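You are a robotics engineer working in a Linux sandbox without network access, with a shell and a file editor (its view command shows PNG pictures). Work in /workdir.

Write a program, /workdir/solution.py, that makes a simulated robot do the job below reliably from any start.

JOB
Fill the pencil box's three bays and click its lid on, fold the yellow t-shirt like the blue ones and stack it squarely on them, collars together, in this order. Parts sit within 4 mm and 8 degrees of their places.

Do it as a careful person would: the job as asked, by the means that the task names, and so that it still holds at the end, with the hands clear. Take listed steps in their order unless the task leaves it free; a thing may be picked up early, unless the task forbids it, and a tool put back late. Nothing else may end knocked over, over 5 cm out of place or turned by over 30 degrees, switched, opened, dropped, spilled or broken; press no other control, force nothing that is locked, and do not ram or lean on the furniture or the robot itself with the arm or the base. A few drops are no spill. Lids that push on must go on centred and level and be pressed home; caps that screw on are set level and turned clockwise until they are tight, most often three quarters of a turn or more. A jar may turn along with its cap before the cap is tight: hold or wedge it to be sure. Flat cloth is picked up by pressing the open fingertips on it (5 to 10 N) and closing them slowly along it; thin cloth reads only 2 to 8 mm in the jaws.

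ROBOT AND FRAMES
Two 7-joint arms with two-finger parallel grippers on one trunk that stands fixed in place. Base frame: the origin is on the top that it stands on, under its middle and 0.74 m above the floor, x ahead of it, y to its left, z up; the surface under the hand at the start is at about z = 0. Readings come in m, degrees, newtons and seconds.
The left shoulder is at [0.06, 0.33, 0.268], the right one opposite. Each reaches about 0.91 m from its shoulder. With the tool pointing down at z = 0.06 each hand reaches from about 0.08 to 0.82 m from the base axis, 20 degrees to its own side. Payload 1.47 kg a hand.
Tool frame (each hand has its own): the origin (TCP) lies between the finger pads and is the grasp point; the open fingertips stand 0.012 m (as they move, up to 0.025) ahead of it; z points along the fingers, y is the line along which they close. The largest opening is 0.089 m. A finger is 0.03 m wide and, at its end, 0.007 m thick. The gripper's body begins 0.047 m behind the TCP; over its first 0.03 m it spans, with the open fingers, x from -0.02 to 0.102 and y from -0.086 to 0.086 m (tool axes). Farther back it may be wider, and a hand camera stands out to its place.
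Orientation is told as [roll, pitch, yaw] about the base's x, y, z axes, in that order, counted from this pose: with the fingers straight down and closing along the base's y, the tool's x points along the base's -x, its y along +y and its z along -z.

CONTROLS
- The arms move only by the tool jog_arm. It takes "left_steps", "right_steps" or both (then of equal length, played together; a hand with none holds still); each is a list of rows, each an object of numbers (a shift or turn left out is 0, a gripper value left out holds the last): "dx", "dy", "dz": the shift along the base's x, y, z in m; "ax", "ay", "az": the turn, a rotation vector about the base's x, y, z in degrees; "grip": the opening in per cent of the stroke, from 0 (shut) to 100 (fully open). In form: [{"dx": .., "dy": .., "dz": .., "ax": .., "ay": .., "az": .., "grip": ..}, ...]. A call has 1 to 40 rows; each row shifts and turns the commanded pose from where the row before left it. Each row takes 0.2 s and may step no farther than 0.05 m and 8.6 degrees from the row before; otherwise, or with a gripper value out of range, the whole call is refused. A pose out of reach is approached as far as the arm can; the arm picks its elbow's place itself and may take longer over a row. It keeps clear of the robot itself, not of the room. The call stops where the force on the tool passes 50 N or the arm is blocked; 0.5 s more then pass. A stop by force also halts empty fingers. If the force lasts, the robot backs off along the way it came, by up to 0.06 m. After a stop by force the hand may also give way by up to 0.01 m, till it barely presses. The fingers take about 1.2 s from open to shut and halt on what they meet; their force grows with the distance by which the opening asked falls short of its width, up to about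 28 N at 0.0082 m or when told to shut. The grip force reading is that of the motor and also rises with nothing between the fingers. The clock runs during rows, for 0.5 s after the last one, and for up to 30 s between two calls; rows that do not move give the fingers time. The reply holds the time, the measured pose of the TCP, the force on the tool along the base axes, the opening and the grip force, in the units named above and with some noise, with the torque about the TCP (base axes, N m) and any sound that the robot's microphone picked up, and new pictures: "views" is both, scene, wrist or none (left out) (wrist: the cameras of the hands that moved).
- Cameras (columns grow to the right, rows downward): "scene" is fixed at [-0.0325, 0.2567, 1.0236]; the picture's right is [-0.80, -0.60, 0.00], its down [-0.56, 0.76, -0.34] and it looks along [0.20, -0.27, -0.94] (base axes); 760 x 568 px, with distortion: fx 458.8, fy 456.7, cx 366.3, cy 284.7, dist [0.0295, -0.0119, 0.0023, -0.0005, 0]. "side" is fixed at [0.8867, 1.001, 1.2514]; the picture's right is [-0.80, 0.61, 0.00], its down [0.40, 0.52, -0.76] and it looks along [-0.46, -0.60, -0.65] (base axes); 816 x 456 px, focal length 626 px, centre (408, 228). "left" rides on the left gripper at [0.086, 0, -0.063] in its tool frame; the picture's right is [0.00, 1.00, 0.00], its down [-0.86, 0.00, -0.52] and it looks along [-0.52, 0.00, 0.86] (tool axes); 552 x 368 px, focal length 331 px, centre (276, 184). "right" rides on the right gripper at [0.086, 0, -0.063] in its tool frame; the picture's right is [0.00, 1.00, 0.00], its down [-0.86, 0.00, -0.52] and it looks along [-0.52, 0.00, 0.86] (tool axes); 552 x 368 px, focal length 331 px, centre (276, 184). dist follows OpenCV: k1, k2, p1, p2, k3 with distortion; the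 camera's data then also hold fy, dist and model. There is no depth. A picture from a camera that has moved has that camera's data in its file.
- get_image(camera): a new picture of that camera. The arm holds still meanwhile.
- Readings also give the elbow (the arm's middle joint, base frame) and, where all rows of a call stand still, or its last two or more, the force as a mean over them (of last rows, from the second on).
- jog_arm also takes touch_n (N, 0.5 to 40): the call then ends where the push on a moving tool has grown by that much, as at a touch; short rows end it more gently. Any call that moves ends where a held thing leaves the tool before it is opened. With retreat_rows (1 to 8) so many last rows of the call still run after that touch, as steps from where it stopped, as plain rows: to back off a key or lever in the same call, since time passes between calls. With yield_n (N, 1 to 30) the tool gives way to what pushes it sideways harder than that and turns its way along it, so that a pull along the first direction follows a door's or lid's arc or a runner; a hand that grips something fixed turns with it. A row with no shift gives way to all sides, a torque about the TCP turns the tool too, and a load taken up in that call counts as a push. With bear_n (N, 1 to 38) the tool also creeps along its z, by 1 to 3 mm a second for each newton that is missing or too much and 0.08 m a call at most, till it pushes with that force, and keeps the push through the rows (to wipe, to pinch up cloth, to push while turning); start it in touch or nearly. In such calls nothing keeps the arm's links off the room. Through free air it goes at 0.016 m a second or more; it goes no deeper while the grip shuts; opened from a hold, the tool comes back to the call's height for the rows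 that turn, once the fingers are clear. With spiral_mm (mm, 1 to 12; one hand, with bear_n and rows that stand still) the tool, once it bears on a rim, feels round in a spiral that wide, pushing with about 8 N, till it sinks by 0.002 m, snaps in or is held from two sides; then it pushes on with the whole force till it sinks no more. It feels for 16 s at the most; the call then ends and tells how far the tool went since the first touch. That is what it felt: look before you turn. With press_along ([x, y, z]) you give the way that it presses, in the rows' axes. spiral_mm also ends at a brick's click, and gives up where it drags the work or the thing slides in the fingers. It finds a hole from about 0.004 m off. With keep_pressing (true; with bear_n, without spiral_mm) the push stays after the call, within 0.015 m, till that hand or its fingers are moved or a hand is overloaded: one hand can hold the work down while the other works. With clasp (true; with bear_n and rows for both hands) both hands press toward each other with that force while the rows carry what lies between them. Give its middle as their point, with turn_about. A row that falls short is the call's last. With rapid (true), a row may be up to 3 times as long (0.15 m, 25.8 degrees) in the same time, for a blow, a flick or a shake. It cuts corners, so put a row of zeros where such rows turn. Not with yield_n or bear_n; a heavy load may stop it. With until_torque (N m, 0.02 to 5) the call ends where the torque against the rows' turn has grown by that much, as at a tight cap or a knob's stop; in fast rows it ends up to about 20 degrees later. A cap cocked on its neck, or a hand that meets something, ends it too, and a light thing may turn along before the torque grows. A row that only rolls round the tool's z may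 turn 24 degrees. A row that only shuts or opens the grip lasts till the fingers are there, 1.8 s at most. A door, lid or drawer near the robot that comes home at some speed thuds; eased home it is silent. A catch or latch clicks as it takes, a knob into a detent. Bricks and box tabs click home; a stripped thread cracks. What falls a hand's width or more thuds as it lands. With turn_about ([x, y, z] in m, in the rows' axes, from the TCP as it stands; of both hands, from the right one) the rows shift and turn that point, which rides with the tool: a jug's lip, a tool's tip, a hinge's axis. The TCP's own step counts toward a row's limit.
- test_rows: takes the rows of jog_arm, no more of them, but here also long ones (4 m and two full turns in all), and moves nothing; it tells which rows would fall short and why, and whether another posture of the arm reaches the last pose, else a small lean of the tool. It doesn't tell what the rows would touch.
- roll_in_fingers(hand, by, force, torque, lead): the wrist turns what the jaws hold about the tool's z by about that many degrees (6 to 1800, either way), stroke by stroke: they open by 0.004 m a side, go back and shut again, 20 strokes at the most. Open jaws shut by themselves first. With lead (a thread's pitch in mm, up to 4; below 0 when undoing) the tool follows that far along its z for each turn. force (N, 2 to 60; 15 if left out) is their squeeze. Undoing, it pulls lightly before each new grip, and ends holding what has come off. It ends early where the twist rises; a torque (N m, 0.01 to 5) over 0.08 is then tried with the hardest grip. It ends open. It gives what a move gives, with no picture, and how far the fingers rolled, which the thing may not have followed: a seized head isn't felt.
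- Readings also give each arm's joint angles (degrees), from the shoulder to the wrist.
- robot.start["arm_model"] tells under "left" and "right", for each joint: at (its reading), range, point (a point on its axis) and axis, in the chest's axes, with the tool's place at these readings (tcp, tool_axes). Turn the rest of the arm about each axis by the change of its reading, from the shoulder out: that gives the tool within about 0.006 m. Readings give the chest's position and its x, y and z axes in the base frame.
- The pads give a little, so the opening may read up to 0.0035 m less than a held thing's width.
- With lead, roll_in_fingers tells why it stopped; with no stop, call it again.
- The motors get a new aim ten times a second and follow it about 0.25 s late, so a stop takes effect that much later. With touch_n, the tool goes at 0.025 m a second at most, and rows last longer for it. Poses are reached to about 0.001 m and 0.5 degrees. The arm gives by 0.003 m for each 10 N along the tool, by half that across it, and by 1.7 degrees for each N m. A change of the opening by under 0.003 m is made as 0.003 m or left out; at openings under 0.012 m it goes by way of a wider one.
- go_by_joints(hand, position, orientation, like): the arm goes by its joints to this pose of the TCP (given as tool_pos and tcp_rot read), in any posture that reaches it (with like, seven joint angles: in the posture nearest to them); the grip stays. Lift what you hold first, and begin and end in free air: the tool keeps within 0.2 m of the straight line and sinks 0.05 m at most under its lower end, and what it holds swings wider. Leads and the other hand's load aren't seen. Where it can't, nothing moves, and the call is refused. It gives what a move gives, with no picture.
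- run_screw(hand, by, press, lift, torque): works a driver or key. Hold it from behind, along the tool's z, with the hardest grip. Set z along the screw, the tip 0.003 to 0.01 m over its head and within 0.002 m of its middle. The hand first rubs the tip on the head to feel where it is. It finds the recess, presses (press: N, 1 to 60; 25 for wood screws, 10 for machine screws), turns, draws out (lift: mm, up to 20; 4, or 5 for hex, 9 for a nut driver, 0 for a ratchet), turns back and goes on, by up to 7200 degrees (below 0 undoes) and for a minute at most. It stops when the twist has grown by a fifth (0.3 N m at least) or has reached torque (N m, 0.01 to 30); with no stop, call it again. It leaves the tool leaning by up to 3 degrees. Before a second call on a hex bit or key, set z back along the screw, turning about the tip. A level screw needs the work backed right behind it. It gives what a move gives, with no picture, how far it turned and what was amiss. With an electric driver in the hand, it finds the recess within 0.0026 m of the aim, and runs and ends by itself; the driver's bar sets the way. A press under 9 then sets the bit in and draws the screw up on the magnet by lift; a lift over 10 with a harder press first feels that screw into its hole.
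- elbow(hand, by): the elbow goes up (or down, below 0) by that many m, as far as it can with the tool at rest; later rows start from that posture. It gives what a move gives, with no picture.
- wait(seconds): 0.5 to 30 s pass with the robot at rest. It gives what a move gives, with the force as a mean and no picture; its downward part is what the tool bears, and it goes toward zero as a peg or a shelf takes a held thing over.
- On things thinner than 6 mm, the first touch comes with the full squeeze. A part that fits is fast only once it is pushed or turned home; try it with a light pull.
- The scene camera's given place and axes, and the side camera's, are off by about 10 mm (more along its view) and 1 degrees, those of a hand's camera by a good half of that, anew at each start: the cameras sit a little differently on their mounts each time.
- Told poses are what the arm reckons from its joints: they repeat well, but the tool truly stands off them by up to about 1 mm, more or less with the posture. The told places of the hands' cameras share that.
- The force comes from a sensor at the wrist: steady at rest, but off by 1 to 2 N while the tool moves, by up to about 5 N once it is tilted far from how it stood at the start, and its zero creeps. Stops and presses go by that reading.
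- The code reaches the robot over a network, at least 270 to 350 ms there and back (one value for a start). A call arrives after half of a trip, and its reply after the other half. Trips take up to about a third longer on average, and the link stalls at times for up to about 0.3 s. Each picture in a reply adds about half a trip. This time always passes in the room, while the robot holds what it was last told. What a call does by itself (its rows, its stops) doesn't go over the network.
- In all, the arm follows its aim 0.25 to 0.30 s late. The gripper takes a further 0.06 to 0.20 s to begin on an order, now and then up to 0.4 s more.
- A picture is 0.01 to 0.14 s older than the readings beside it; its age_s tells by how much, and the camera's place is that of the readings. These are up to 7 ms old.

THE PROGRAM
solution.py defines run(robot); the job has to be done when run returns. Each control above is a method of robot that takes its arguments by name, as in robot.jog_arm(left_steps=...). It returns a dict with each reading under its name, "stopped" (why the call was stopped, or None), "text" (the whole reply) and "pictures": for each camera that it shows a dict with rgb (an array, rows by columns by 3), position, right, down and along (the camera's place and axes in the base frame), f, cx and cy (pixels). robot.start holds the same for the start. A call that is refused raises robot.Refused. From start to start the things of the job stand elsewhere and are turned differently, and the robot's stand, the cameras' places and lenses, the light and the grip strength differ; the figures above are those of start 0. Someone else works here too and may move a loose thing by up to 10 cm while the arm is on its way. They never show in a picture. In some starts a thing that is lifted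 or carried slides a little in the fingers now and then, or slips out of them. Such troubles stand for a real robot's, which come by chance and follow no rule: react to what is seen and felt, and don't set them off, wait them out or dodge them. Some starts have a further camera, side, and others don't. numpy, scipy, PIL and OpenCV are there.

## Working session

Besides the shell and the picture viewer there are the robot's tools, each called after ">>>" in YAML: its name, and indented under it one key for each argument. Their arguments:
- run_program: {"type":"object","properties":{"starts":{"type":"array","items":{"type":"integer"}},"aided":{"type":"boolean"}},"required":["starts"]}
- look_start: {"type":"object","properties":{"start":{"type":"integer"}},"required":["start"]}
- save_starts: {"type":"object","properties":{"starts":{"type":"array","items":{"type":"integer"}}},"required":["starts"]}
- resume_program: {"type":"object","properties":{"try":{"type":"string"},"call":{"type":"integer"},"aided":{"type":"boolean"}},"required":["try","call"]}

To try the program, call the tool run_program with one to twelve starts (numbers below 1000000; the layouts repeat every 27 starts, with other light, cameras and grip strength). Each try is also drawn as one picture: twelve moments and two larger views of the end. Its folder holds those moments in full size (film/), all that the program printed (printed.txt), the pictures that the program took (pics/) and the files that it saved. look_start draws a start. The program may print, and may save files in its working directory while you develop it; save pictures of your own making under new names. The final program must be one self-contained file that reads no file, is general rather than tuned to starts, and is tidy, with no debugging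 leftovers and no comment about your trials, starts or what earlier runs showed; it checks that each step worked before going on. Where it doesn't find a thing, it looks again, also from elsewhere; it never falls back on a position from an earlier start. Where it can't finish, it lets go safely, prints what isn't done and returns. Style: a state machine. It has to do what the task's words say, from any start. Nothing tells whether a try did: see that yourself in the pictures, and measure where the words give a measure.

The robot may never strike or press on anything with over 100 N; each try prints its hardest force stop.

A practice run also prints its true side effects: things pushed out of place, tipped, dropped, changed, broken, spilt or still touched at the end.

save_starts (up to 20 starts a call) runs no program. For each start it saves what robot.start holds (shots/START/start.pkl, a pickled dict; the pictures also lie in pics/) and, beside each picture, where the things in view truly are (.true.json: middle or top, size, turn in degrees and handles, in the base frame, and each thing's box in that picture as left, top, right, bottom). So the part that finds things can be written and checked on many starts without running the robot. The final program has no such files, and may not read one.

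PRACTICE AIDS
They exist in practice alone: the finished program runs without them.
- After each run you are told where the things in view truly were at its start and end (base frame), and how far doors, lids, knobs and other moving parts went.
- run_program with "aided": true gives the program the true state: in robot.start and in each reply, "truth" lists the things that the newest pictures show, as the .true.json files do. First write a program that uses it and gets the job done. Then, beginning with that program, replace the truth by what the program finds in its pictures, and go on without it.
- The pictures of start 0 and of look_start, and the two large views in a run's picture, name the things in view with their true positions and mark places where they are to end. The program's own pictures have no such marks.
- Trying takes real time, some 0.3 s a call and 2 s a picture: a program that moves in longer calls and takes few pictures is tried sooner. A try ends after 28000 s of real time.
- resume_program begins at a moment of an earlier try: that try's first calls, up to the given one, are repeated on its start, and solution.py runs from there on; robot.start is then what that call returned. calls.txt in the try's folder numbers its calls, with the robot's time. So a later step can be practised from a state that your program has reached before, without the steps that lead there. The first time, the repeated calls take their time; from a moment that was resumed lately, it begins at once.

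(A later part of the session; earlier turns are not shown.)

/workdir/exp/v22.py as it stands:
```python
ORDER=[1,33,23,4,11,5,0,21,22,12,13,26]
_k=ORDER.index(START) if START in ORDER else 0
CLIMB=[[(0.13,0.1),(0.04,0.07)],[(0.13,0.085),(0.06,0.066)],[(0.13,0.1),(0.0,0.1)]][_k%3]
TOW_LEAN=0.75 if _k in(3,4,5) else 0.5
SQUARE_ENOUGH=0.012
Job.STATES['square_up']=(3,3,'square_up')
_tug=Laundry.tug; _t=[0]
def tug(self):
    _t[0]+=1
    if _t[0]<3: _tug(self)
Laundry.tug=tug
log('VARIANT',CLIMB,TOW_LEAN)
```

View /workdir/view/a.png

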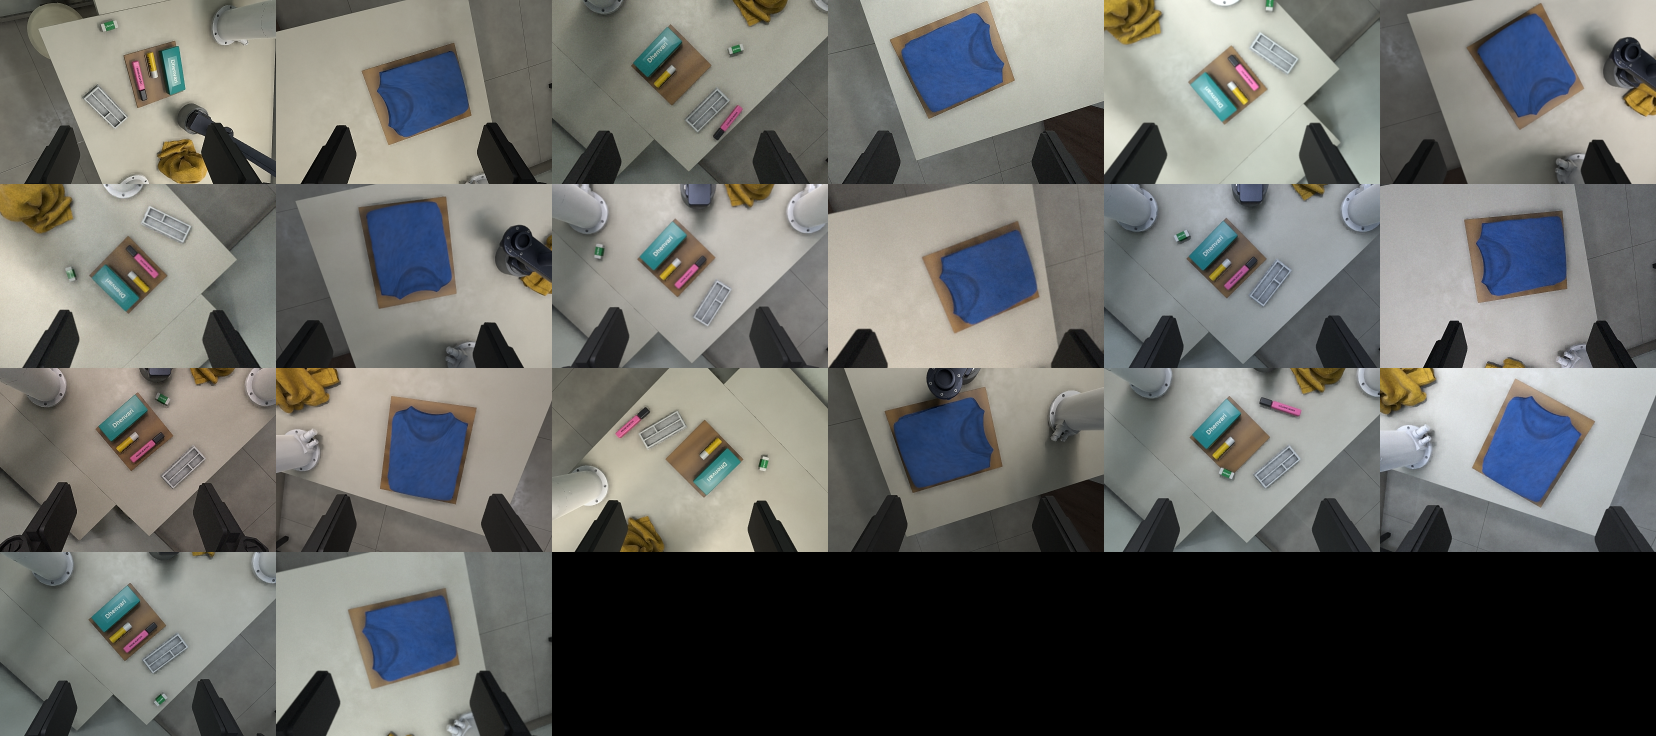

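```bash
cd /workdir && wc -l src/*.py exp/dev.py exp/v22.py && cat src/00_head.py src/20_arm.py
```

```text
    99 src/00_head.py
    49 src/05_things.py
   108 src/10_view.py
   516 src/20_arm.py
    57 src/22_look.py
   175 src/25_stroke.py
    77 src/30_room.py
   123 src/32_box.py
    53 src/34_items.py
   325 src/40_desk.py
   127 src/50_shape.py
    84 src/55_folds.py
   169 src/60_laundry.py
   170 src/70_job.py
    63 exp/dev.py
    12 exp/v22.py
  2207 total
"""Fill and close the pencil box, then fold the yellow t-shirt and stack it on the blue ones."""
from collections import Counter
from contextlib import suppress
from copy import copy
from functools import cached_property
from itertools import product

import cv2
import numpy as np
from scipy import ndimage, optimize
from scipy.spatial.transform import Rotation

HANDS = ("left", "right")
UP = np.array([0.0, 0.0, 1.0])
SQUARE = np.array([(-1, -1), (1, -1), (1, 1), (-1, 1)])


class Setback(Exception):
    """A step did not work out; the state machine decides what follows."""


class Refusal(Setback):
    """A move cannot be made, and nothing moved."""


# ---------------------------------------------------------------- geometry

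def unit(v):
    v = np.asarray(v, float)
    return v / max(np.linalg.norm(v), 1e-12)


def heading(angle):
    return np.array([np.cos(angle), np.sin(angle)])


def angle_of(v):
    return float(np.arctan2(v[1], v[0]))


def wrap(angle, period=2 * np.pi):
    return (angle + period / 2) % period - period / 2


def turn2(angle):
    c, s = np.cos(angle), np.sin(angle)
    return np.array([[c, -s], [s, c]])


def turn3(vector):
    return Rotation.from_rotvec(vector).as_matrix()


def at_height(xy, z):
    xy = np.asarray(xy, float)[..., :2]
    return np.concatenate([xy, np.broadcast_to(z, xy.shape[:-1])[..., None]], -1)


def tool_axes(camera_side, lean=(0.0, 0.0)):
    """Fingers down, the camera toward the angle camera_side, the fingertips tipped toward lean (radians)."""
    down = turn3(np.multiply.outer(camera_side, UP)) @ np.diag([1.0, -1.0, -1.0])
    return turn3(np.cross(at_height(lean, 0.0), UP)) @ down


def twist(start, end):
    """The rotation vector from one set of axes to another."""
    return Rotation.from_matrix(end @ np.swapaxes(start, -1, -2)).as_rotvec()


def steps_between(start, end, step, turn_step):
    shift = np.linalg.norm(end[0] - start[0], axis=-1).max()
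    turn = np.linalg.norm(twist(start[1], end[1]), axis=-1).max()
    return int(max(1, np.ceil(shift / step), np.ceil(turn / turn_step)))


def between(start, end, count):
    """Evenly spaced poses after start, up to and including end."""
    turn = twist(start[1], end[1])
    return [(start[0] + (end[0] - start[0]) * f, turn3(turn * f) @ start[1]) for f in np.arange(1, count + 1) / count]


def segment_distance(points, a, b):
    a, b = np.asarray(a, float), np.asarray(b, float)
    f = np.clip((points - a) @ (b - a) / max((b - a) @ (b - a), 1e-12), 0, 1)
    return np.linalg.norm(points - a - f[..., None] * (b - a), axis=-1)


class Place:
    """A position and a heading on the table."""

    def __init__(self, xy, angle):
        self.xy = np.array(xy[:2], float)
        self.angle = float(angle)

    def out(self, local):
        return self.xy + np.asarray(local, float) @ turn2(self.angle).T

    def into(self, points):
        return (np.asarray(points, float)[..., :2] - self.xy) @ turn2(self.angle)


# ---------------------------------------------------------------- arms

# The robot's own mast, as capsules (from, to, radius).
MAST = [((0, 0, 0.0), (0, 0, 0.02), 0.056), ((-0.085, 0, 0.09), (0.05, 0, 0.085), 0.036),
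        ((0, 0, 0.085), (-0.156, 0, 0.70), 0.02), ((-0.156, 0, 0.70), (-0.156, 0, 0.85), 0.022),
        ((-0.125, 0, 0.79), (-0.125, 0, 0.81), 0.06)]
# The gripper, as balls in its tool frame (x, y, z, radius); the first two are the fingertips.
GRIPPER = [(0, 0.02, 0.0, 0.02), (0, -0.02, 0.0, 0.02), (0, 0.04, -0.045, 0.028), (0, -0.04, -0.045, 0.028),
           (0, 0.055, -0.07, 0.028), (0, -0.055, -0.07, 0.028), (0, 0, -0.09, 0.05), (0, 0, -0.14, 0.05),
           (0.088, 0, -0.07, 0.024), (0.06, 0, -0.1, 0.018), (-0.05, 0, -0.11, 0.032)]
WIDE_OPEN = 0.0888
TUCKED = np.radians([-32, 0, 100, 0, 125])  # the five middle joints of an arm that is drawn in


class Arm:
    """Kinematics of one arm; every method takes a batch of postures (radians)."""

    def __init__(self, model, chest):
        self.rest = np.radians(model["at"])
        self.low, self.high = np.radians(model["range"]).T
        self.points = np.array(model["point"]) + chest
        self.axes = np.array([unit(a) for a in model["axis"]])
        self.skews = np.cross(np.eye(3)[None], self.axes[:, None])
        self.tcp = np.array(model["tcp"]) + chest
        self.tool = Rotation.from_matrix(np.array(model["tool_axes"]).T).as_matrix()
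        self.shoulder = self.points[0]
        self.links, self.centres, self.radii = self._balls()

    def _balls(self):
        shoulder, _, upper, elbow, wrist, _, flange = self.points
        a = self.axes
        knuckle = wrist + a[4] * ((elbow - wrist) @ a[4])
        head = flange + a[6] * ((wrist - flange) @ a[6])
        balls = [(0, shoulder - UP * z, 0.058) for z in (0.07, 0.14, 0.21)] + [(0, shoulder - UP * 0.25, 0.07)]
        balls += [(1, shoulder + a[1] * s, 0.056) for s in (-0.03, 0.03, 0.065, -0.065)]
        balls += [(1, shoulder + (upper - shoulder) * f, r) for f, r in ((0.25, 0.085), (0.5, 0.06), (0.75, 0.058))]
        balls += [(2, elbow + a[3] * s, 0.052) for s in (-0.055, 0, 0.055)]
        balls += [(3, knuckle + (wrist - knuckle) * f, r)
                  for f, r in ((0.12, 0.075), (0.3, 0.055), (0.48, 0.048), (0.66, 0.048), (0.83, 0.05))]
        balls += [(4, wrist + a[5] * s, 0.048) for s in (-0.04, 0.04)]
        balls += [(5, head, 0.05), (5, (head + flange) / 2, 0.048)]
        balls += [(6, self.tcp + self.tool @ b[:3], b[3]) for b in GRIPPER[::-1]]
        return tuple(np.array(column) for column in zip(*balls))

    def frames(self, q):
        change = (q - self.rest)[..., None, None]
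        turns = np.eye(3) + np.sin(change) * self.skews + (1 - np.cos(change)) * (self.skews @ self.skews)
        shifts = self.points - np.einsum("njab,jb->nja", turns, self.points)
        for j in range(1, 7):
            shifts[:, j] = shifts[:, j - 1] + np.einsum("nab,nb->na", turns[:, j - 1], shifts[:, j])
            turns[:, j] = turns[:, j - 1] @ turns[:, j]
        return turns, shifts

    def pose(self, q):
        turns, shifts = self.frames(q)
        return turns[:, 6] @ self.tcp + shifts[:, 6], turns[:, 6] @ self.tool

    def balls(self, q):
        turns, shifts = self.frames(q)
        return np.einsum("nmab,mb->nma", turns[:, self.links], self.centres) + shifts[:, self.links]

    def solve(self, q, pose, rounds):
        """Least-motion steps toward a pose, as the robot takes them. Gives the postures and how far they miss."""
        for remaining in range(rounds, -1, -1):
            turns, shifts = self.frames(q)
            tcp = turns[:, 6] @ self.tcp + shifts[:, 6]
            error = np.hstack([pose[0] - tcp, twist(turns[:, 6] @ self.tool, pose[1]) * 0.3])
            miss = np.linalg.norm(error, axis=1)
            if not remaining or miss.max() < 2e-4:
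                break
            spin = np.einsum("njab,jb->nja", turns, self.axes)
            lever = tcp[:, None] - np.einsum("njab,jb->nja", turns, self.points) - shifts
            jac = np.concatenate([np.cross(spin, lever), spin * 0.3], 2)
            gram = jac.transpose(0, 2, 1) @ jac + 5e-5 * np.eye(6)
            step = (jac @ np.linalg.solve(gram, error[..., None]))[..., 0]
            step /= np.maximum(1, np.abs(step).max(1, keepdims=True) / 0.5)
            q = np.clip(q + step, self.low, self.high)
        return q, miss

    def spare(self, q):
        """Room to the nearest joint limit, or to a fully stretched elbow."""
        return np.minimum(np.minimum(q - self.low, self.high - q).min(-1), q[:, 3] - np.radians(30))

    def slouch(self, q):
        """How far the elbow hangs under the height at which the robot likes to keep it: higher with a raised wrist."""
        turns, shifts = self.frames(q)
        elbow, wrist = ((turns[:, j - 1] @ self.points[j] + shifts[:, j - 1] - self.shoulder)[:, 2] for j in (3, 4))
        return np.maximum(np.interp(wrist, [0.24, 0.3], [0.22, 0.262]) - elbow, 0)

    def nearer_twin(self, q, near):
        """These postures, or the same ones with the shoulder turned the other way round if they begin nearer."""
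        twin = q * [1, -1, 1, 1, 1, 1, 1] - np.pi * np.sign(q[0]) * [1, 0, 1, 0, 0, 0, 0]
        roomy = self.spare(twin).min() >= min(self.spare(q).min(), 0.2)
        return twin if roomy and np.linalg.norm(twin[0] - near) < np.linalg.norm(q[0] - near) else q

    def postures(self, pose, near, wild=0):
        """Postures that reach a batch of poses, and which pose each one reaches; wild adds so many random guesses."""
        position, axes = pose
        sense = self.axes[0, 2]
        wrist = position - axes[:, :, 2] * 0.25 - self.shoulder
        aim = sense * np.arctan2(wrist[:, 1], wrist[:, 0])
        side = np.arctan2(axes[:, 1, 0] + axes[:, 0, 1], axes[:, 0, 0] - axes[:, 1, 1])
        stretch = np.linalg.norm(wrist, axis=1)
        guesses = np.tile(near, (12, len(position), 1))
        for guess, swing in zip(guesses, np.radians([0, 20, -20, 50, -50, 90, -90, 130, -130, 165, -165])):
            guess[:] = [0, 0, swing, 0, 0, 1.2, 0]
            guess[:, 0], guess[:, 6] = wrap(aim - swing), wrap(aim - sense * side)
            guess[:, 1], guess[:, 3] = (3 * stretch - 1.4) * np.cos(swing), 3.1 - 2.6 * stretch
        guesses = np.concatenate([guesses, np.random.default_rng(0).uniform(self.low, self.high, (wild, len(position), 7))])
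        which = np.tile(np.arange(len(position)), len(guesses))
        q = np.clip(guesses.reshape(-1, 7), self.low + 0.1, self.high - 0.1)
        q, miss = self.solve(q, (position[which], axes[which]), 25 if wild else 12)
        return q[miss < 0.001], which[miss < 0.001]


class Plan:
    """Poses for one hand, the postures to begin them in, and the postures that the arm passes through."""

    def __init__(self, hand, poses, postures, cost):
        self.hand, self.poses, self.postures, self.cost = hand, poses, postures, cost


class Rig:
    """Moves the two arms along ways that keep them off the room, the mast and each other."""
    GAP = 0.012
    LIMIT_GAP = 0.06
    CEILING = 0.92

    def __init__(self, robot):
        self.robot = robot
        self.now = dict(robot.start)
        chest = np.array(robot.start["chest position"])
        self.arms = {h: Arm(robot.start["arm_model"][h], chest) for h in HANDS}
        self.walls = []  # (inward normal, offset)
        self.heaps = {}  # capsules round things on the table that the arms pass over on their way
        self.cargo = 0.0  # how far a held thing stands out along the tool's x
        self.unreached = {hand: [] for hand in HANDS}  # postures that an arm did not come to; later plans shun them
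        self.mountings = {}
        self.heard = ""
        self.random = np.random.default_rng(0)

    # readings

    def call(self, control, **arguments):
        try:
            reply = getattr(self.robot, control)(**arguments)
        except self.robot.Refused as refusal:
            raise Refusal("%s was refused: %s" % (control, refusal)) from None
        self.now.update(reply)
        self.heard += str(reply.get("heard") or "")
        return reply

    def joints(self, hand):
        return np.radians(self.now[hand + "_joint angles"])

    def pose(self, hand):
        turn = Rotation.from_euler("xyz", self.now[hand + "_tcp_rot"], degrees=True).as_matrix()
        return np.array(self.now[hand + "_tool_pos"]), turn @ np.diag([-1.0, 1.0, -1.0])

    def width(self, hand):
        return self.now[hand + "_gripper_width"]

    def force(self, hand):
        return np.array(self.now[hand + "_wrist_force"])

    def picture(self, camera):
        return View(self.call("get_image", camera=camera)["pictures"][camera], self.mountings.get(camera, np.zeros(6)))

    # planning

    def posts(self):
        """The mast and the arms' columns, as capsules."""
        return MAST + [(arm.shoulder * [1, 1, 0], arm.shoulder, 0.07) for arm in self.arms.values()]

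    def clearance(self, hand, q, other):
        """The smallest gap round each posture, with the other arm in the posture `other` (None: ignore it)."""
        arm = self.arms[hand]
        moving = arm.links > 0
        balls, radii = arm.balls(q)[:, moving], arm.radii[moving]
        gap = np.minimum(balls[..., 2] + 0.015, self.CEILING - balls[..., 2])
        gap[:, -2:] = 1.0
        for normal, offset in self.walls:
            gap = np.minimum(gap, balls[..., :2] @ normal - offset)
        neighbour = self.arms[other_hand(hand)].shoulder
        for a, b, radius in MAST + [(neighbour * [1, 1, 0], neighbour, 0.06), (neighbour, neighbour + UP * 0.04, 0.1)]:
            gap = np.minimum(gap, segment_distance(balls, a, b) - radius)
        outer = arm.links[moving] > 3
        own = segment_distance(balls[:, outer], arm.shoulder * [1, 1, 0], arm.shoulder) - 0.07
        gap[:, outer] = np.minimum(gap[:, outer], own)
        gap = (gap - radii).min(1)
        if self.cargo:
            tcp, axes = arm.pose(q)
            ends = tcp + axes[..., 2] * 0.02 + np.multiply.outer([self.cargo, -self.cargo], axes[..., 0])
            gap = np.min([gap] + [segment_distance(ends, a, b).min(0) - r + self.GAP for a, b, r in self.posts()], 0)
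        return gap if other is None else np.minimum(gap, self.gap_between_arms(hand, q, other))

    def gap_between_arms(self, hand, q, other):
        arm, neighbour = self.arms[hand], self.arms[other_hand(hand)]
        ours, theirs = arm.balls(q), neighbour.balls(other[None])[0]
        apart = (ours ** 2).sum(-1)[..., None] + (theirs ** 2).sum(-1) - 2 * ours @ theirs.T
        return (np.sqrt(np.maximum(apart, 0)) - neighbour.radii - arm.radii[:, None]).min((1, 2))

    def risk(self, hand, q, other):
        """A cost for postures near obstacles or joint limits; infinite where they are too near."""
        gap, spare = self.clearance(hand, q, other), self.arms[hand].spare(q)
        cost = 2000 * np.maximum(0.04 - gap, 0) ** 2 + 10 * np.maximum(0.25 - spare, 0) ** 2
        return np.where((gap < self.GAP) | (spare < self.LIMIT_GAP), np.inf, cost)

    def misgiving(self, hand, q):
        return sum(4 * (np.abs(q - posture).max(1) < 0.5) for posture in self.unreached[hand])

    def rehearse(self, hand, q, start, end, others):
        """Follow a batch of straight moves. Gives the last postures and the highest risk on the way."""
        arm = self.arms[hand]
        count = steps_between(start, end, 0.04, 0.3)
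        q, worst = q.copy(), np.zeros(len(q))
        for k, pose in enumerate(between(start, end, count), 1):
            live = np.isfinite(worst)
            if not live.any():
< truncated 19 characters >ak
            after, miss = arm.solve(q[live], (pose[0][live], pose[1][live]), 3)
            other = None if others[0] is None else others[0] + (others[1] - others[0]) * k / count
            risk = self.risk(hand, after, other)
            risk[(miss > 0.0015) | (np.abs(after - q[live]).max(1) > 0.7)] = np.inf
            worst[live], q[live] = np.maximum(worst[live], risk), after
        return q, worst

    def plan(self, hand, first, stages=(), others=None, width=10, wild=0):
        """Beam search through choices of poses.

        first is (positions, axes, costs, tags); each stage maps a pose and its tag to further choices of that form.
        others holds the other arm's posture for each pose. Gives None if no chain of choices can be followed."""
        others = others or [None] * (len(stages) + 1)
        q, which = self.arms[hand].postures(first[:2], self.joints(hand), wild)
        if not len(q):
            return None
        cost = (first[2][which] + self.risk(hand, q, others[0]) + 0.15 * np.abs(q[:, 4])
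                + 0.04 * np.linalg.norm(q - self.joints(hand), axis=1) + 25 * self.arms[hand].slouch(q)
                + self.misgiving(hand, q))
        beam = [(cost[k], [(first[0][which[k]], first[1][which[k]])], [q[k]], first[3][which[k]])
                for k in varied_best(cost, q, 3 * width)]
        for index, stage in enumerate(stages):
            if not beam:
                break
            choices = [stage(poses[-1], tag) for _, poses, _, tag in beam]
            parent = np.repeat(np.arange(len(beam)), [len(c[0]) for c in choices])
            positions, axes, cost, tags = (np.concatenate(column) for column in zip(*choices))
            start = tuple(np.array([entry[1][-1][k] for entry in beam])[parent] for k in (0, 1))
            q, risk = self.rehearse(hand, np.array([entry[2][-1] for entry in beam])[parent], start,
                                    (positions, axes), others[index:index + 2])
            cost = cost + risk + np.array([entry[0] for entry in beam])[parent]
            beam = [(cost[k], beam[parent[k]][1] + [(positions[k], axes[k])], beam[parent[k]][2] + [q[k]], tags[k])
                    for k in varied_best(cost, q, width if len(cost) > len(beam) else len(beam))]
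        if not beam:
            return None
        cost, poses, postures, _ = beam[0]
        return Plan(hand, poses, list(self.arms[hand].nearer_twin(np.array(postures), self.joints(hand))), cost)

    def headroom(self, hand, q, floor):
        """How far the moving parts stay over the floor height and off the heaps on the table."""
        arm = self.arms[hand]
        balls, radii = arm.balls(q)[:, arm.links > 1], arm.radii[arm.links > 1]
        gap = balls[..., 2] - floor
        for a, b, radius in self.heaps.values():
            gap = np.minimum(gap, segment_distance(balls, a, b) - radius)
        return (gap - radii).min(1)

    def gaps(self, hand, q, floor):
        other = self.joints(other_hand(hand))
        return np.array([self.clearance(hand, q, other).min(), self.headroom(hand, q, floor).min()])

    def open_way(self, hand, a, b, floor, gap):
        return (self.gaps(hand, np.linspace(a, b, int(np.abs(b - a).max() / 0.04) + 2), floor) > gap).all()

    def joint_route(self, hand, goal, floor):
        """Postures to pass through on the way to the goal: straight if possible, else by two random trees."""
        arm, start = self.arms[hand], self.joints(hand)
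        if self.gaps(hand, goal[None], floor)[0] < self.GAP / 2:
            raise Refusal("the other arm is in the way of the %s one" % hand)
        gap = np.minimum([0.03, 0.01], self.gaps(hand, np.array([start, goal]), floor)) - 0.004
        if self.open_way(hand, start, goal, floor, gap):
            return [goal]
        trees = [([start], [-1]), ([goal], [-1])]
        slouch = 1.2 * arm.slouch(np.array([start, goal])).max()
        for attempt in range(4000):
            gap[0] = min(gap[0], 0.03 - attempt / 200000)
            aim = start + (goal - start) * self.random.random(7) + self.random.normal(0, 0.3 + attempt / 2000, 7)
            if attempt % 6 < 2:
                aim[1:6] = self.random.normal(TUCKED, 0.06)
            elif attempt % 6 < 4:
                aim = self.random.normal(self.random.choice(trees[attempt % 2][0][-20:]), 0.2)
            aim = np.clip(aim, arm.low + 0.1, arm.high - 0.1)
            for side in (attempt % 2, 1 - attempt % 2):
                nodes, parents = trees[side]
                nearest = int(np.argmin(np.linalg.norm((np.array(nodes) - aim)[:, :6], axis=1)))
                if side == attempt % 2:
                    aim = nodes[nearest] + (aim - nodes[nearest]) / max(1, np.linalg.norm(aim - nodes[nearest]) / 0.8)
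                if arm.slouch(aim[None])[0] > slouch or not self.open_way(hand, nodes[nearest], aim, floor, gap):
                    break
                nodes.append(aim)
                parents.append(nearest)
            else:
                return self.shorten(hand, branch(*trees[0])[::-1] + branch(*trees[1])[1:], floor, gap)
        raise Refusal("no free way for the %s arm" % hand)

    def shorten(self, hand, route, floor, gap):
        kept = [0]
        while kept[-1] < len(route) - 1:
            kept.append(next(k for k in range(len(route) - 1, kept[-1], -1)
                             if k == kept[-1] + 1 or self.open_way(hand, route[kept[-1]], route[k], floor, gap)))
        return [route[k] for k in kept[1:]]

    # moving

    def glide(self, hand, goal, floor):
        """Follow the tool's track of a straight joint move in rows, if that is clear and ends near the goal posture."""
        arm, start = self.arms[hand], self.joints(hand)
        line = np.linspace(start, goal, int(np.abs(goal - start).max() / 0.1) + 2)
        poses, postures = list(zip(*arm.pose(line[1:]))), [start]
        for pose in poses:
            q, miss = arm.solve(postures[-1][None], pose, 4)
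            if miss[0] > 0.002 or abs(q[0, 5]) < 0.15:
                return False
            postures.append(q[0])
        needed = np.minimum([0.03, 0.01], self.gaps(hand, line, floor)) - 0.005
        if np.abs(postures[-1] - goal).max() > 0.2 or (self.gaps(hand, np.array(postures), floor) < needed).any():
            return False
        unhindered(self.follow(hand, poses))
        return True

    def swing(self, hand, goal):
        """Go straight in joint space to the goal, or as far toward it as the robot accepts. Gives the posture aimed at."""
        arm, start = self.arms[hand], self.joints(hand)
        track, axes = arm.pose(np.linspace(start, goal, 12))
        if (segment_distance(track, track[0], track[-1]).max() < 0.17
                and track[:, 2].min() > min(track[0, 2], track[-1, 2]) - 0.04):
            angles = Rotation.from_matrix(axes[-1] @ np.diag([-1.0, 1.0, -1.0])).as_euler("xyz", degrees=True)
            try:
                unhindered(self.call("go_by_joints", hand=hand, position=track[-1].tolist(),
                                     orientation=angles.tolist(), like=np.degrees(goal).tolist()))
                return goal
            except Refusal:
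                if np.abs(goal - start).max() < 0.5:
                    unhindered(self.follow(hand, [(track[k], axes[k]) for k in (5, 11)]))
                    return goal
        return self.swing(hand, (start + goal) / 2)

    def can_follow(self, plan):
        """Whether the arm stands at the beginning of a plan in a posture that leads through it."""
        q = self.joints(plan.hand)[None]
        off = np.abs(q - plan.postures[0]).max()
        if off < 0.22:
            return True
        if np.linalg.norm(self.arms[plan.hand].pose(plan.postures[0][None])[0] - self.pose(plan.hand)[0]) > 0.015:
            return False
        for start, end in zip(plan.poses, plan.poses[1:]):
            q, risk = self.rehearse(plan.hand, q, *[(p[None], a[None]) for p, a in (start, end)], [None, None])
            if not np.isfinite(risk[0]):
                return False
        return True

    def travel(self, plan, floor=0.06):
        """Bring the hand through free air to the beginning of a plan."""
        hand, route = plan.hand, []
        self.unreached[hand].append(plan.postures[0])
        for _ in range(14):
            route = route or self.joint_route(hand, plan.postures[0], floor)
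            aim = route[0]
            if not (self.arms[hand].slouch(aim[None])[0] > 0 and self.glide(hand, aim, floor)):
                aim = self.swing(hand, aim)
            if aim is route[0]:
                route.pop(0)
            if not route and self.can_follow(plan):
                self.unreached[hand].pop()
                return
            if np.abs(self.joints(hand) - aim).max() > 0.22:
                route = []
        raise Setback("the %s arm did not come into its posture" % hand)

    def stand_clear(self, hand, postures, sight=None):
        """If need be, take an arm away from these postures of the other arm, and out of a cone of sight.

        sight is (eye, target, radius at the target)."""
        arm = self.arms[hand]

        def room(q):
            gap = np.min([self.gap_between_arms(hand, q, posture) for posture in postures], 0)
            if sight is not None:
                eye, target, radius = sight
                balls = arm.balls(q)[:, arm.links > 1]
                spread = radius * np.clip((eye[2] - balls[..., 2]) / eye[2], 0, 1)
                gap = np.minimum(gap, (segment_distance(balls, eye, target) - spread).min(1))
            return gap

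        if room(self.joints(hand)[None])[0] > 0.05:
            return
        bearing, distance, height = (g.ravel() for g in np.meshgrid(np.radians(np.arange(0, 360, 20)),
                                                                    [0.22, 0.33, 0.45], [0.2, 0.35]))
        now = self.pose(hand)
        sides = bearing + angle_of(now[1][:, 0]) - angle_of(now[0] - arm.shoulder)
        spots = at_height(arm.shoulder[:2] + (heading(bearing) * distance).T, height)
        q, _ = arm.postures((spots, tool_axes(sides, np.zeros((len(sides), 2)))), self.joints(hand))
        cost = (self.risk(hand, q, self.joints(other_hand(hand))) + 100 * np.maximum(0.08 - room(q), 0)
                + 100 * np.maximum(-self.headroom(hand, q, 0.1), 0) + np.linalg.norm(q - self.joints(hand), axis=1)
                + 30 * arm.slouch(q) + self.misgiving(hand, q))
        goals = q[np.argsort(cost)[:80]][np.sort(cost)[:80] < cost.min() + 3]
        gap = np.minimum([0.03, 0.01], self.gaps(hand, self.joints(hand)[None], 0.06)) - 0.004
        crowding = [np.maximum(gap - self.gaps(hand, np.linspace(self.joints(hand), goal, 40), 0.06), 0).sum() for goal in goals]
        self.travel(Plan(hand, [], [goals[np.argmin(crowding)]], 0))

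    def take_up(self, plans):
        """Bring one or both hands to the beginning of their plans; the hand that has to go nearer to the mast goes first."""
        if len(plans) == 1:
            self.stand_clear(other_hand(plans[0].hand), plans[0].postures)
            return self.travel(plans[0])
        first, second = sorted(plans, key=lambda plan: np.linalg.norm(plan.poses[0][0]))
        for last_try in (False, True):
            try:
                way = np.linspace(self.joints(first.hand), first.postures[0], 6)
                self.stand_clear(second.hand, way[2:] if last_try else way[-1:])
                self.travel(first)
                return self.travel(second)
            except Refusal:
                if last_try:
                    raise
                first, second = second, first

    def rows(self, ways, step=0.045, starts=None):
        """Rows that take one or both hands through their poses in step with each other."""
        rows = {hand: [] for hand in ways}
        last = dict(starts or {hand: self.pose(hand) for hand in ways})
        for ends in zip(*ways.values()):
            count = max(steps_between(last[hand], end, step, np.radians(8.4)) for hand, end in zip(ways, ends))
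            for hand, end in zip(ways, ends):
                row = np.r_[end[0] - last[hand][0], np.degrees(twist(last[hand][1], end[1]))] / count
                rows[hand] += [dict(zip(("dx", "dy", "dz", "ax", "ay", "az"), row.tolist())) for _ in range(count)]
                last[hand] = end
        return rows

    def jog(self, rows, most=40, **options):
        count = len(next(iter(rows.values())))
        for part in np.array_split(np.arange(count), np.ceil(count / most)):
            reply = self.call("jog_arm", **{h + "_steps": r[part[0]:part[-1] + 1] for h, r in rows.items()}, **options)
            if reply["stopped"]:
                break
        return reply

    def follow(self, hand, poses, step=0.045, opening=None, **options):
        rows = self.rows({hand: poses}, step)
        if opening is not None:
            rows[hand][0].update(grip_row(opening))
        return self.jog(rows, **options)

    def shift(self, hand, offset, step=0.045, **options):
        position, axes = self.pose(hand)
        return self.follow(hand, [(position + offset, axes)], step, **options)

    def settle_on(self, hand, pose):
        """Go to a pose and take out what is left of the error."""
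        for _ in range(3):
            unhindered(self.follow(hand, [pose]))
            position, axes = self.pose(hand)
            miss = np.linalg.norm(position - pose[0]) + 0.06 * np.linalg.norm(twist(axes, pose[1]))
            if miss < 0.0004:
                break
        if miss > 0.003:
            raise Setback("the %s hand does not reach its place" % hand)

    def grip(self, hand, opening):
        if abs(self.width(hand) - opening) > 0.003:
            self.jog({hand: [grip_row(opening)]})

    def lift_off(self):
        """Let go of what lies on the table, and raise the hands that are near it."""
        for hand in HANDS:
            missing = 0.085 - tip_height(self.pose(hand))
            if missing > 0.005:
                self.grip(hand, max(self.width(hand), 0.025))
                self.shift(hand, UP * missing, 0.02)


def other_hand(hand):
    return HANDS[1 - HANDS.index(hand)]


def grip_row(opening):
    return {"grip": float(np.clip(opening / WIDE_OPEN * 100, 0, 100))}


def unhindered(reply):
    if reply["stopped"]:
        raise Setback(reply["stopped"])
    return reply


def varied_best(cost, q, count):
    """Indices of the cheapest postures, leaving out near copies of cheaper ones."""
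    kept = []
    for k in np.argsort(cost):
        if len(kept) == count or not np.isfinite(cost[k]):
            break
        if not kept or np.abs(q[kept] - q[k]).max(1).min() > 0.2 + 0.02 * len(kept):
            kept.append(k)
    return kept


def branch(nodes, parents):
    """The postures from the newest node of a tree back to its root."""
    route, index = [], len(nodes) - 1
    while index >= 0:
        route.append(nodes[index])
        index = parents[index]
    return route
```

```bash
cd /workdir && cat src/40_desk.py
```

```text
# ---------------------------------------------------------------- filling and closing the pencil box

def holding_pose(item, xy, side, lean, bottom):
    """The tool's pose when it holds an item by the middle, with the item's underside at the height bottom."""
    drawn_back = np.interp(item.span, [0.035, 0.05, 0.065, 0.089], [-0.001, 0.001, 0.004, 0.011])
    return tip_pose(at_height(xy, bottom + item.grip_height - drawn_back), side, (heading(side) * lean).T)


class Desk:
    """Knows where the school things lie, and moves them."""
    HOVER = 0.075

    def __init__(self, rig, bench, board):
        self.rig, self.bench, self.board = rig, bench, board
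        self.box = None
        self.places = {}
        self.hands = []  # those whose cameras are calibrated
        self.seated = set()
        self.hemmed_in = set()
        self.holding = None

    def ground(self, xy):
        if self.box and (np.abs(self.box.into(xy)) < BOX_HALF).all():
            return FLOOR_HEIGHT
        return BOARD_HEIGHT if np.abs(self.board.into(xy)).max() < BOARD_SIZE / 2 else 0.0

    # looking

    def locate(self, view, item, near, within):
        """The place of an item near a point, or None. Patches of the shirts don't count."""
        for place in sightings(view, item, near, within, self.ground):
            if all(segment_distance(at_height(place.xy, 0.0), a, b) > radius + 0.04 for a, b, radius in self.rig.heaps.values()):
                return place
        return None

    def shows(self, view, item, place, tolerance):
        """Whether a close picture shows the item at a place; in glare, some of its colour there has to do."""
        seen = self.locate(view, item, place.xy, 0.13)
        self.places[item.name] = seen or place
        top = at_height(grid_points(place, (item.length / 2, item.width / 2), 0.001), self.ground(place.xy) + item.height)
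        return same_place(seen, place, tolerance, 12) if seen else view.sample(view.mask(item.colour), top).mean() > 0.06

    def set_box(self, box):
        """A filled box looks much the same either way round, so it keeps the nearer heading."""
        self.box = Place(box.xy, self.box.angle + wrap(box.angle - self.box.angle, np.pi)) if self.seated else box

    def note(self, view, within=0.45):
        """Remember the items that a wide picture shows, and give their names."""
        found = {item.name: place for item in ITEMS + [LID] if (place := self.locate(view, item, self.board.xy, within))}
        self.places.update(found)
        return set(found)

    def search(self, names):
        """Look over the bench from one place after another till the named things have shown."""
        missing = set(names)
        for offset in ((0, -0.05), (0, -0.18), (0, 0.16), (-0.16, 0), (0.18, -0.05), (0.3, 0.2)):
            try:
                view = look(self.rig, ring(self.board.out(offset), 0.2), 0.45)
            except Refusal:
                continue
            if offset == (0, -0.05):
                self.board = find_board(view, self.board.xy) or self.board
            if box := find_box(view, self.board.xy, 0.34):
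                self.set_box(box)
                missing.discard("pencil box")
            missing -= self.note(view)
            if not missing:
                return
        missing -= self.note(self.rig.picture("scene"), 0.8)
        if missing:
            raise Setback("nowhere to be seen: " + ", ".join(sorted(missing)))

    def calibrate(self, hand):
        """Find how the hand's camera sits. Only hands for which that works out handle the school things."""
        views, radial = [], angle_of(self.box.xy - self.rig.arms[hand].shoulder[:2])
        for distance, slant, side in ((0.34, 0, -1.6), (0.25, 0.3, -0.5), (0.25, -0.3, 0.6), (0.2, 0, 1.6)):
            try:
                views.append(look(self.rig, box_outline(self.box), distance, [hand],
                                  slant=heading(radial + np.pi / 2) * slant, side=radial + np.pi + side))
            except Refusal:
                continue
        mounting, agreeing = find_mounting(views or [self.rig.picture(hand)], self.box.xy)
        if agreeing >= 3:
            self.rig.mountings[hand] = mounting
            self.hands.append(hand)

    def close_look(self, hand, item):
        old = self.places.pop(item.name)
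        for slant in SLANTS:
            view = look(self.rig, at_height(item.footprint(old), item.height), 0.17 + 0.3 * item.length, [hand], slant=slant)
            if place := self.locate(view, item, old.xy, 0.13):
                self.places[item.name] = place
                break
        if not place or np.linalg.norm(place.xy - old.xy) > 0.025:
            raise Setback("the %s is no longer where it was" % item.name)

    def look_at_box(self, hand, slants=SLANTS):
        old = self.box
        for slant in slants:
            view = look(self.rig, box_outline(old), 0.2, [hand], slant=slant)
            unmoved, shares = fit_box(view, old)
            box = unmoved if self.seated and shares.sum() > 8 else find_box(view, old.xy, 0.04)
            if box and np.linalg.norm(box.xy - old.xy) < 0.03:
                self.set_box(box)
                return view
        self.search(["pencil box"])
        raise Setback("the pencil box is no longer where it was")

    def misplaced(self):
        """The names of the items that looks from above don't show in their bays."""
        unproven = ITEMS
        for first in range(len(SLANTS)):
            view = self.look_at_box(self.hands[0], SLANTS[first:] + SLANTS[:first])
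            unproven = [item for item in unproven if not self.shows(view, item, bay_of(item, self.box), 0.0035)]
            if not unproven:
                break
        return {item.name for item in unproven}

    # planning

    def plan_move(self, hand, item, target):
        """A way to take an item from where it lies to a place. The tags hold the camera's side and the tool's lean."""
        source = self.places[item.name]
        flips, leans = (g.ravel() for g in np.meshgrid([0, np.pi], np.linspace(-1, 1, 7) * item.most_lean))
        sides = source.angle + item.turn + flips
        spots = source.xy - (heading(sides) * leans).T * 0.1
        first = (*holding_pose(item, spots, sides, leans, self.HOVER), 12 * np.abs(leans), np.column_stack([sides, leans]))

        def beside_target(pose, tag):
            turned, across = (g.ravel() for g in np.meshgrid(target.angle + item.turn + np.array([0, np.pi]), [0.085, -0.085]))
            spots = target.out(np.column_stack([0 * across, across]))
            return (*holding_pose(item, spots, turned, tag[1], self.HOVER), 0.1 * np.abs(wrap(turned - tag[0])),
                    np.column_stack([turned, np.full(4, tag[1])]))

        def over(place, bottom, back=0.0):
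            return lambda pose, tag: (*holding_pose(item, place.xy - heading(tag[0]) * tag[1] * back, tag[:1], tag[1], bottom),
                                      np.zeros(1), tag[None])

        stages = [over(source, 0.0), over(source, self.HOVER, 0.1), beside_target,
                  over(target, 0.04), over(target, 0.005), over(target, self.HOVER)]
        self.rig.cargo = item.length / 2
        plan = self.rig.plan(hand, first, stages)
        if not plan or plan.cost > 2.5:
            plan = self.rig.plan(hand, first, stages, width=40, wild=60) or plan
        self.rig.cargo = 0.0
        return plan

    def best_hand(self, item, target):
        plans = [plan for hand in self.hands if (plan := self.plan_move(hand, item, target))]
        return min(plans, key=lambda plan: plan.cost).hand if plans else None

    def room(self, item, spots):
        """How far spots lie from the bench's edges and from all that stands on it, but for this item and the board."""
        along, back = self.bench.into(spots).T
        gaps = [along, back, BENCH[2, 1] - back, LID.distance(self.box, spots)]
        gaps += [other.distance(self.places[other.name], spots) for other in ITEMS + [LID]
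                 if other.name != item.name and other.name in self.places]
        gaps += [segment_distance(at_height(spots, 0.05), a, b) - radius - 0.06
                 for a, b, radius in self.rig.posts() + list(self.rig.heaps.values())]
        return np.min(gaps, 0)

    def free_places(self, item):
        """Bare, level places for an item, nearest to the box first."""
        spots = grid_points(Place(self.box.xy, self.bench.angle), 0.4, 0.025).reshape(-1, 2)
        off_board = np.linalg.norm(np.maximum(np.abs(self.board.into(spots)) - BOARD_SIZE / 2, 0), axis=1)
        spots = spots[np.minimum(self.room(item, spots), off_board) > item.length / 2 + 0.02]
        spots = spots[np.argsort(np.linalg.norm(spots - self.box.xy, axis=1))]
        return [Place(spot, self.box.angle) for spot in spots[:60:5]]

    # handling

    def feel_down(self, hand, depth, force=3.0, step=0.0015):
        """Lower the hand till it touches. Gives how far it sank before the touch."""
        height = self.rig.pose(hand)[0][2]
        self.rig.shift(hand, -UP * depth, step, touch_n=force)
        return height - self.rig.pose(hand)[0][2]

    def feel_top(self, hand, highest):
        """The height of what lies under the shut fingertips; they come back up afterwards."""
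        rig, start = self.rig, self.rig.pose(hand)
        rig.grip(hand, 0.0)
        rig.shift(hand, UP * (highest + 0.003 - tip_height(rig.pose(hand))))
        self.feel_down(hand, highest - 0.008)
        top = tip_height(rig.pose(hand))
        rig.follow(hand, [start])
        return top

    def grounds(self, item):
        return [self.ground(point) for point in outline_points(item.footprint(self.places[item.name]), 0.005)[0]]

    def lies_level(self, item):
        middle = self.ground(self.places[item.name].xy)
        return FLOOR_HEIGHT not in self.grounds(item) + [middle] and max(self.grounds(item)) == middle

    def check_held(self, hand, item):
        if not -0.005 < self.rig.width(hand) - item.span < 0.0035:
            raise Setback("the %s is not properly in the fingers" % item.name)

    def pick(self, plan, item, level):
        rig, hand, ground = self.rig, plan.hand, self.ground(self.places[item.name].xy)
        rig.take_up([plan])
        rig.settle_on(hand, plan.poses[0])
        if not self.shows(rig.picture(hand), item, self.places[item.name], 0.006 if level else 0.014):
            raise Setback("the %s is no longer where it was" % item.name)
        bottom = ground if level else max(self.feel_top(hand, item.height + 0.03) - item.height - 0.002, 0)
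        rig.grip(hand, item.span + (0.008 if level else 0.012))
        bite = item.height - item.grip_height
        above = plan.poses[1][0] + UP * (bottom + bite + 0.012), plan.poses[1][1]
        rig.settle_on(hand, above)
        if self.feel_down(hand, bite + 0.012, 4.0, 0.003) < 0.01 + (bite if level else bite / 2):
            self.hemmed_in.add(item.name)
            raise Setback("something is in the way of the fingers at the %s" % item.name)
        self.holding = hand
        rig.jog({hand: [grip_row(item.span - 0.001), grip_row(0.0), {}]})
        self.check_held(hand, item)
        unhindered(rig.follow(hand, [above, plan.poses[2]], 0.02))
        unhindered(rig.follow(hand, [plan.poses[3]], 0.035))
        self.check_held(hand, item)

    def let_go(self, plan, item):
        self.rig.jog({plan.hand: [{"dz": 0.0007}, grip_row(item.span + 0.006), {}]})
        self.holding = None
        self.rig.follow(plan.hand, [plan.poses[-1]], 0.02)

    def set_down(self):
        """Put what a hand still holds on what lies under it."""
        hand, self.holding = self.holding, None
        if hand and self.rig.width(hand) > 0.005:
            self.feel_down(hand, tip_height(self.rig.pose(hand)), 3.0, 0.004)
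            self.rig.grip(hand, self.rig.width(hand) + 0.008)

    def pull_free(self, item):
        """With the shut fingertips on an item, draw it away from what it lies against."""
        self.hemmed_in.discard(item.name)
        place = self.places[item.name]
        outline = outline_points(item.footprint(place), 0.01)[0]
        shifts = heading(place.angle + np.radians(np.arange(0, 360, 30))).T * 0.035
        shift = max(shifts, key=lambda way: sum(np.minimum(self.room(item, outline + way * f), 0.03).sum() for f in (0.5, 1)))
        top = self.ground(place.xy) + item.height
        action = Action(self.rig, [Stroke(place.xy, place.angle, [(place.xy + shift, top, 0.0, None)], 1.0, height=top)])
        action.approach().descend(0.0, [0.03])
        self.feel_down(action.hands[0], 0.034, 2.0, 0.003)
        action.slide(2.5)
        self.places[item.name] = Place(place.xy + shift, place.angle)

    def lay_aside(self, item):
        """Put an item on a bare place, from which it can be taken squarely."""
        for item, target in product([item, *item.awkward_grips()], self.free_places(item)):
            hand = self.best_hand(item, target)
            if hand:
                break
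        else:
            self.hemmed_in.add(item.name)
            raise Setback("no hand can take the %s" % item.name)
        self.close_look(hand, item)
        plan = self.plan_move(hand, item, target)
        if not plan:
            raise Setback("no way to move the %s" % item.name)
        self.pick(plan, item, self.lies_level(item))
        unhindered(self.rig.follow(hand, [plan.poses[4]]))
        self.feel_down(hand, 0.046, 3.0, 0.002)
        self.places[item.name] = target
        self.let_go(plan, item)

    def lower_into_box(self, plan, item):
        """Lower the held item past the box's rims, feeling round a little where it catches on them."""
        rig, hand, bay = self.rig, plan.hand, bay_of(item, self.box)
        rig.settle_on(hand, plan.poses[3])
        box, shares = fit_box(rig.picture(hand), self.box)
        if shares.sum() < 2.5 or not same_place(box, self.box, 0.005, 3):
            return False
        position, axes = plan.poses[5]
        position = position + UP * (RIM_HEIGHT - 0.002)
        unhindered(rig.follow(hand, [plan.poses[4]]))
        rig.settle_on(hand, (position + UP * 0.012, axes))
        if self.feel_down(hand, 0.012) < 0.0105:
            return False
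        for offset in ((0, 0), (1.6, 0), (-1.6, 0), (0, 1.2), (0, -1.2), (3.4, 0), (-3.4, 0)):
            rig.settle_on(hand, (position + at_height(bay.out(np.array(offset) / 1000) - bay.xy, 0.0), axes))
            self.check_held(hand, item)
            if self.feel_down(hand, 0.0135, 3.0, 0.001) > 0.0052:
                return True
            rig.shift(hand, UP * (position[2] - rig.pose(hand)[0][2]))
        return False

    def put_on_box(self, item):
        """Take an item to its place in or on the box and let go of it there. Gives the hand, which stays over it.

        An item that can't be taken squarely where it lies is only brought to a better place; that gives None."""
        if item.name not in self.places:
            self.search([item.name])
        hand = self.best_hand(item, bay_of(item, self.box))
        if hand:
            self.close_look(hand, item)
        if item.name in self.hemmed_in:
            return self.pull_free(item)
        if not hand or not self.lies_level(item):
            return self.lay_aside(item)
        self.look_at_box(hand)
        plan = self.plan_move(hand, item, bay_of(item, self.box))
        if not plan:
            return self.lay_aside(item)
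        self.pick(plan, item, True)
        if not self.lower_into_box(plan, item):
            self.rig.follow(hand, [plan.poses[k] for k in (6, 3, 2)])
            raise Setback("the %s did not go into its place" % item.name)
        self.places[item.name] = bay_of(item, self.box)
        self.let_go(plan, item)
        return hand

    def press_lid(self, along):
        """Press on the lid with shut fingertips. Gives the height of its top afterwards."""
        rig = self.rig
        action = Action(rig, [Stroke(self.box.out((along, 0)), self.box.angle, [], 1.5, height=CLOSED_HEIGHT)])
        action.approach().descend(0.0, [0.014])
        hand = action.hands[0]
        self.feel_down(hand, 0.02, 3.0, 0.002)
        action.jog([{}] * 10, bear_n=30, press_along=DOWN)
        rig.shift(hand, UP * (CLOSED_HEIGHT + 0.01 - tip_height(rig.pose(hand))))
        self.feel_down(hand, 0.016, 2.0, 0.001)
        top = tip_height(rig.pose(hand))
        action.withdraw(action.last)
        return top
```

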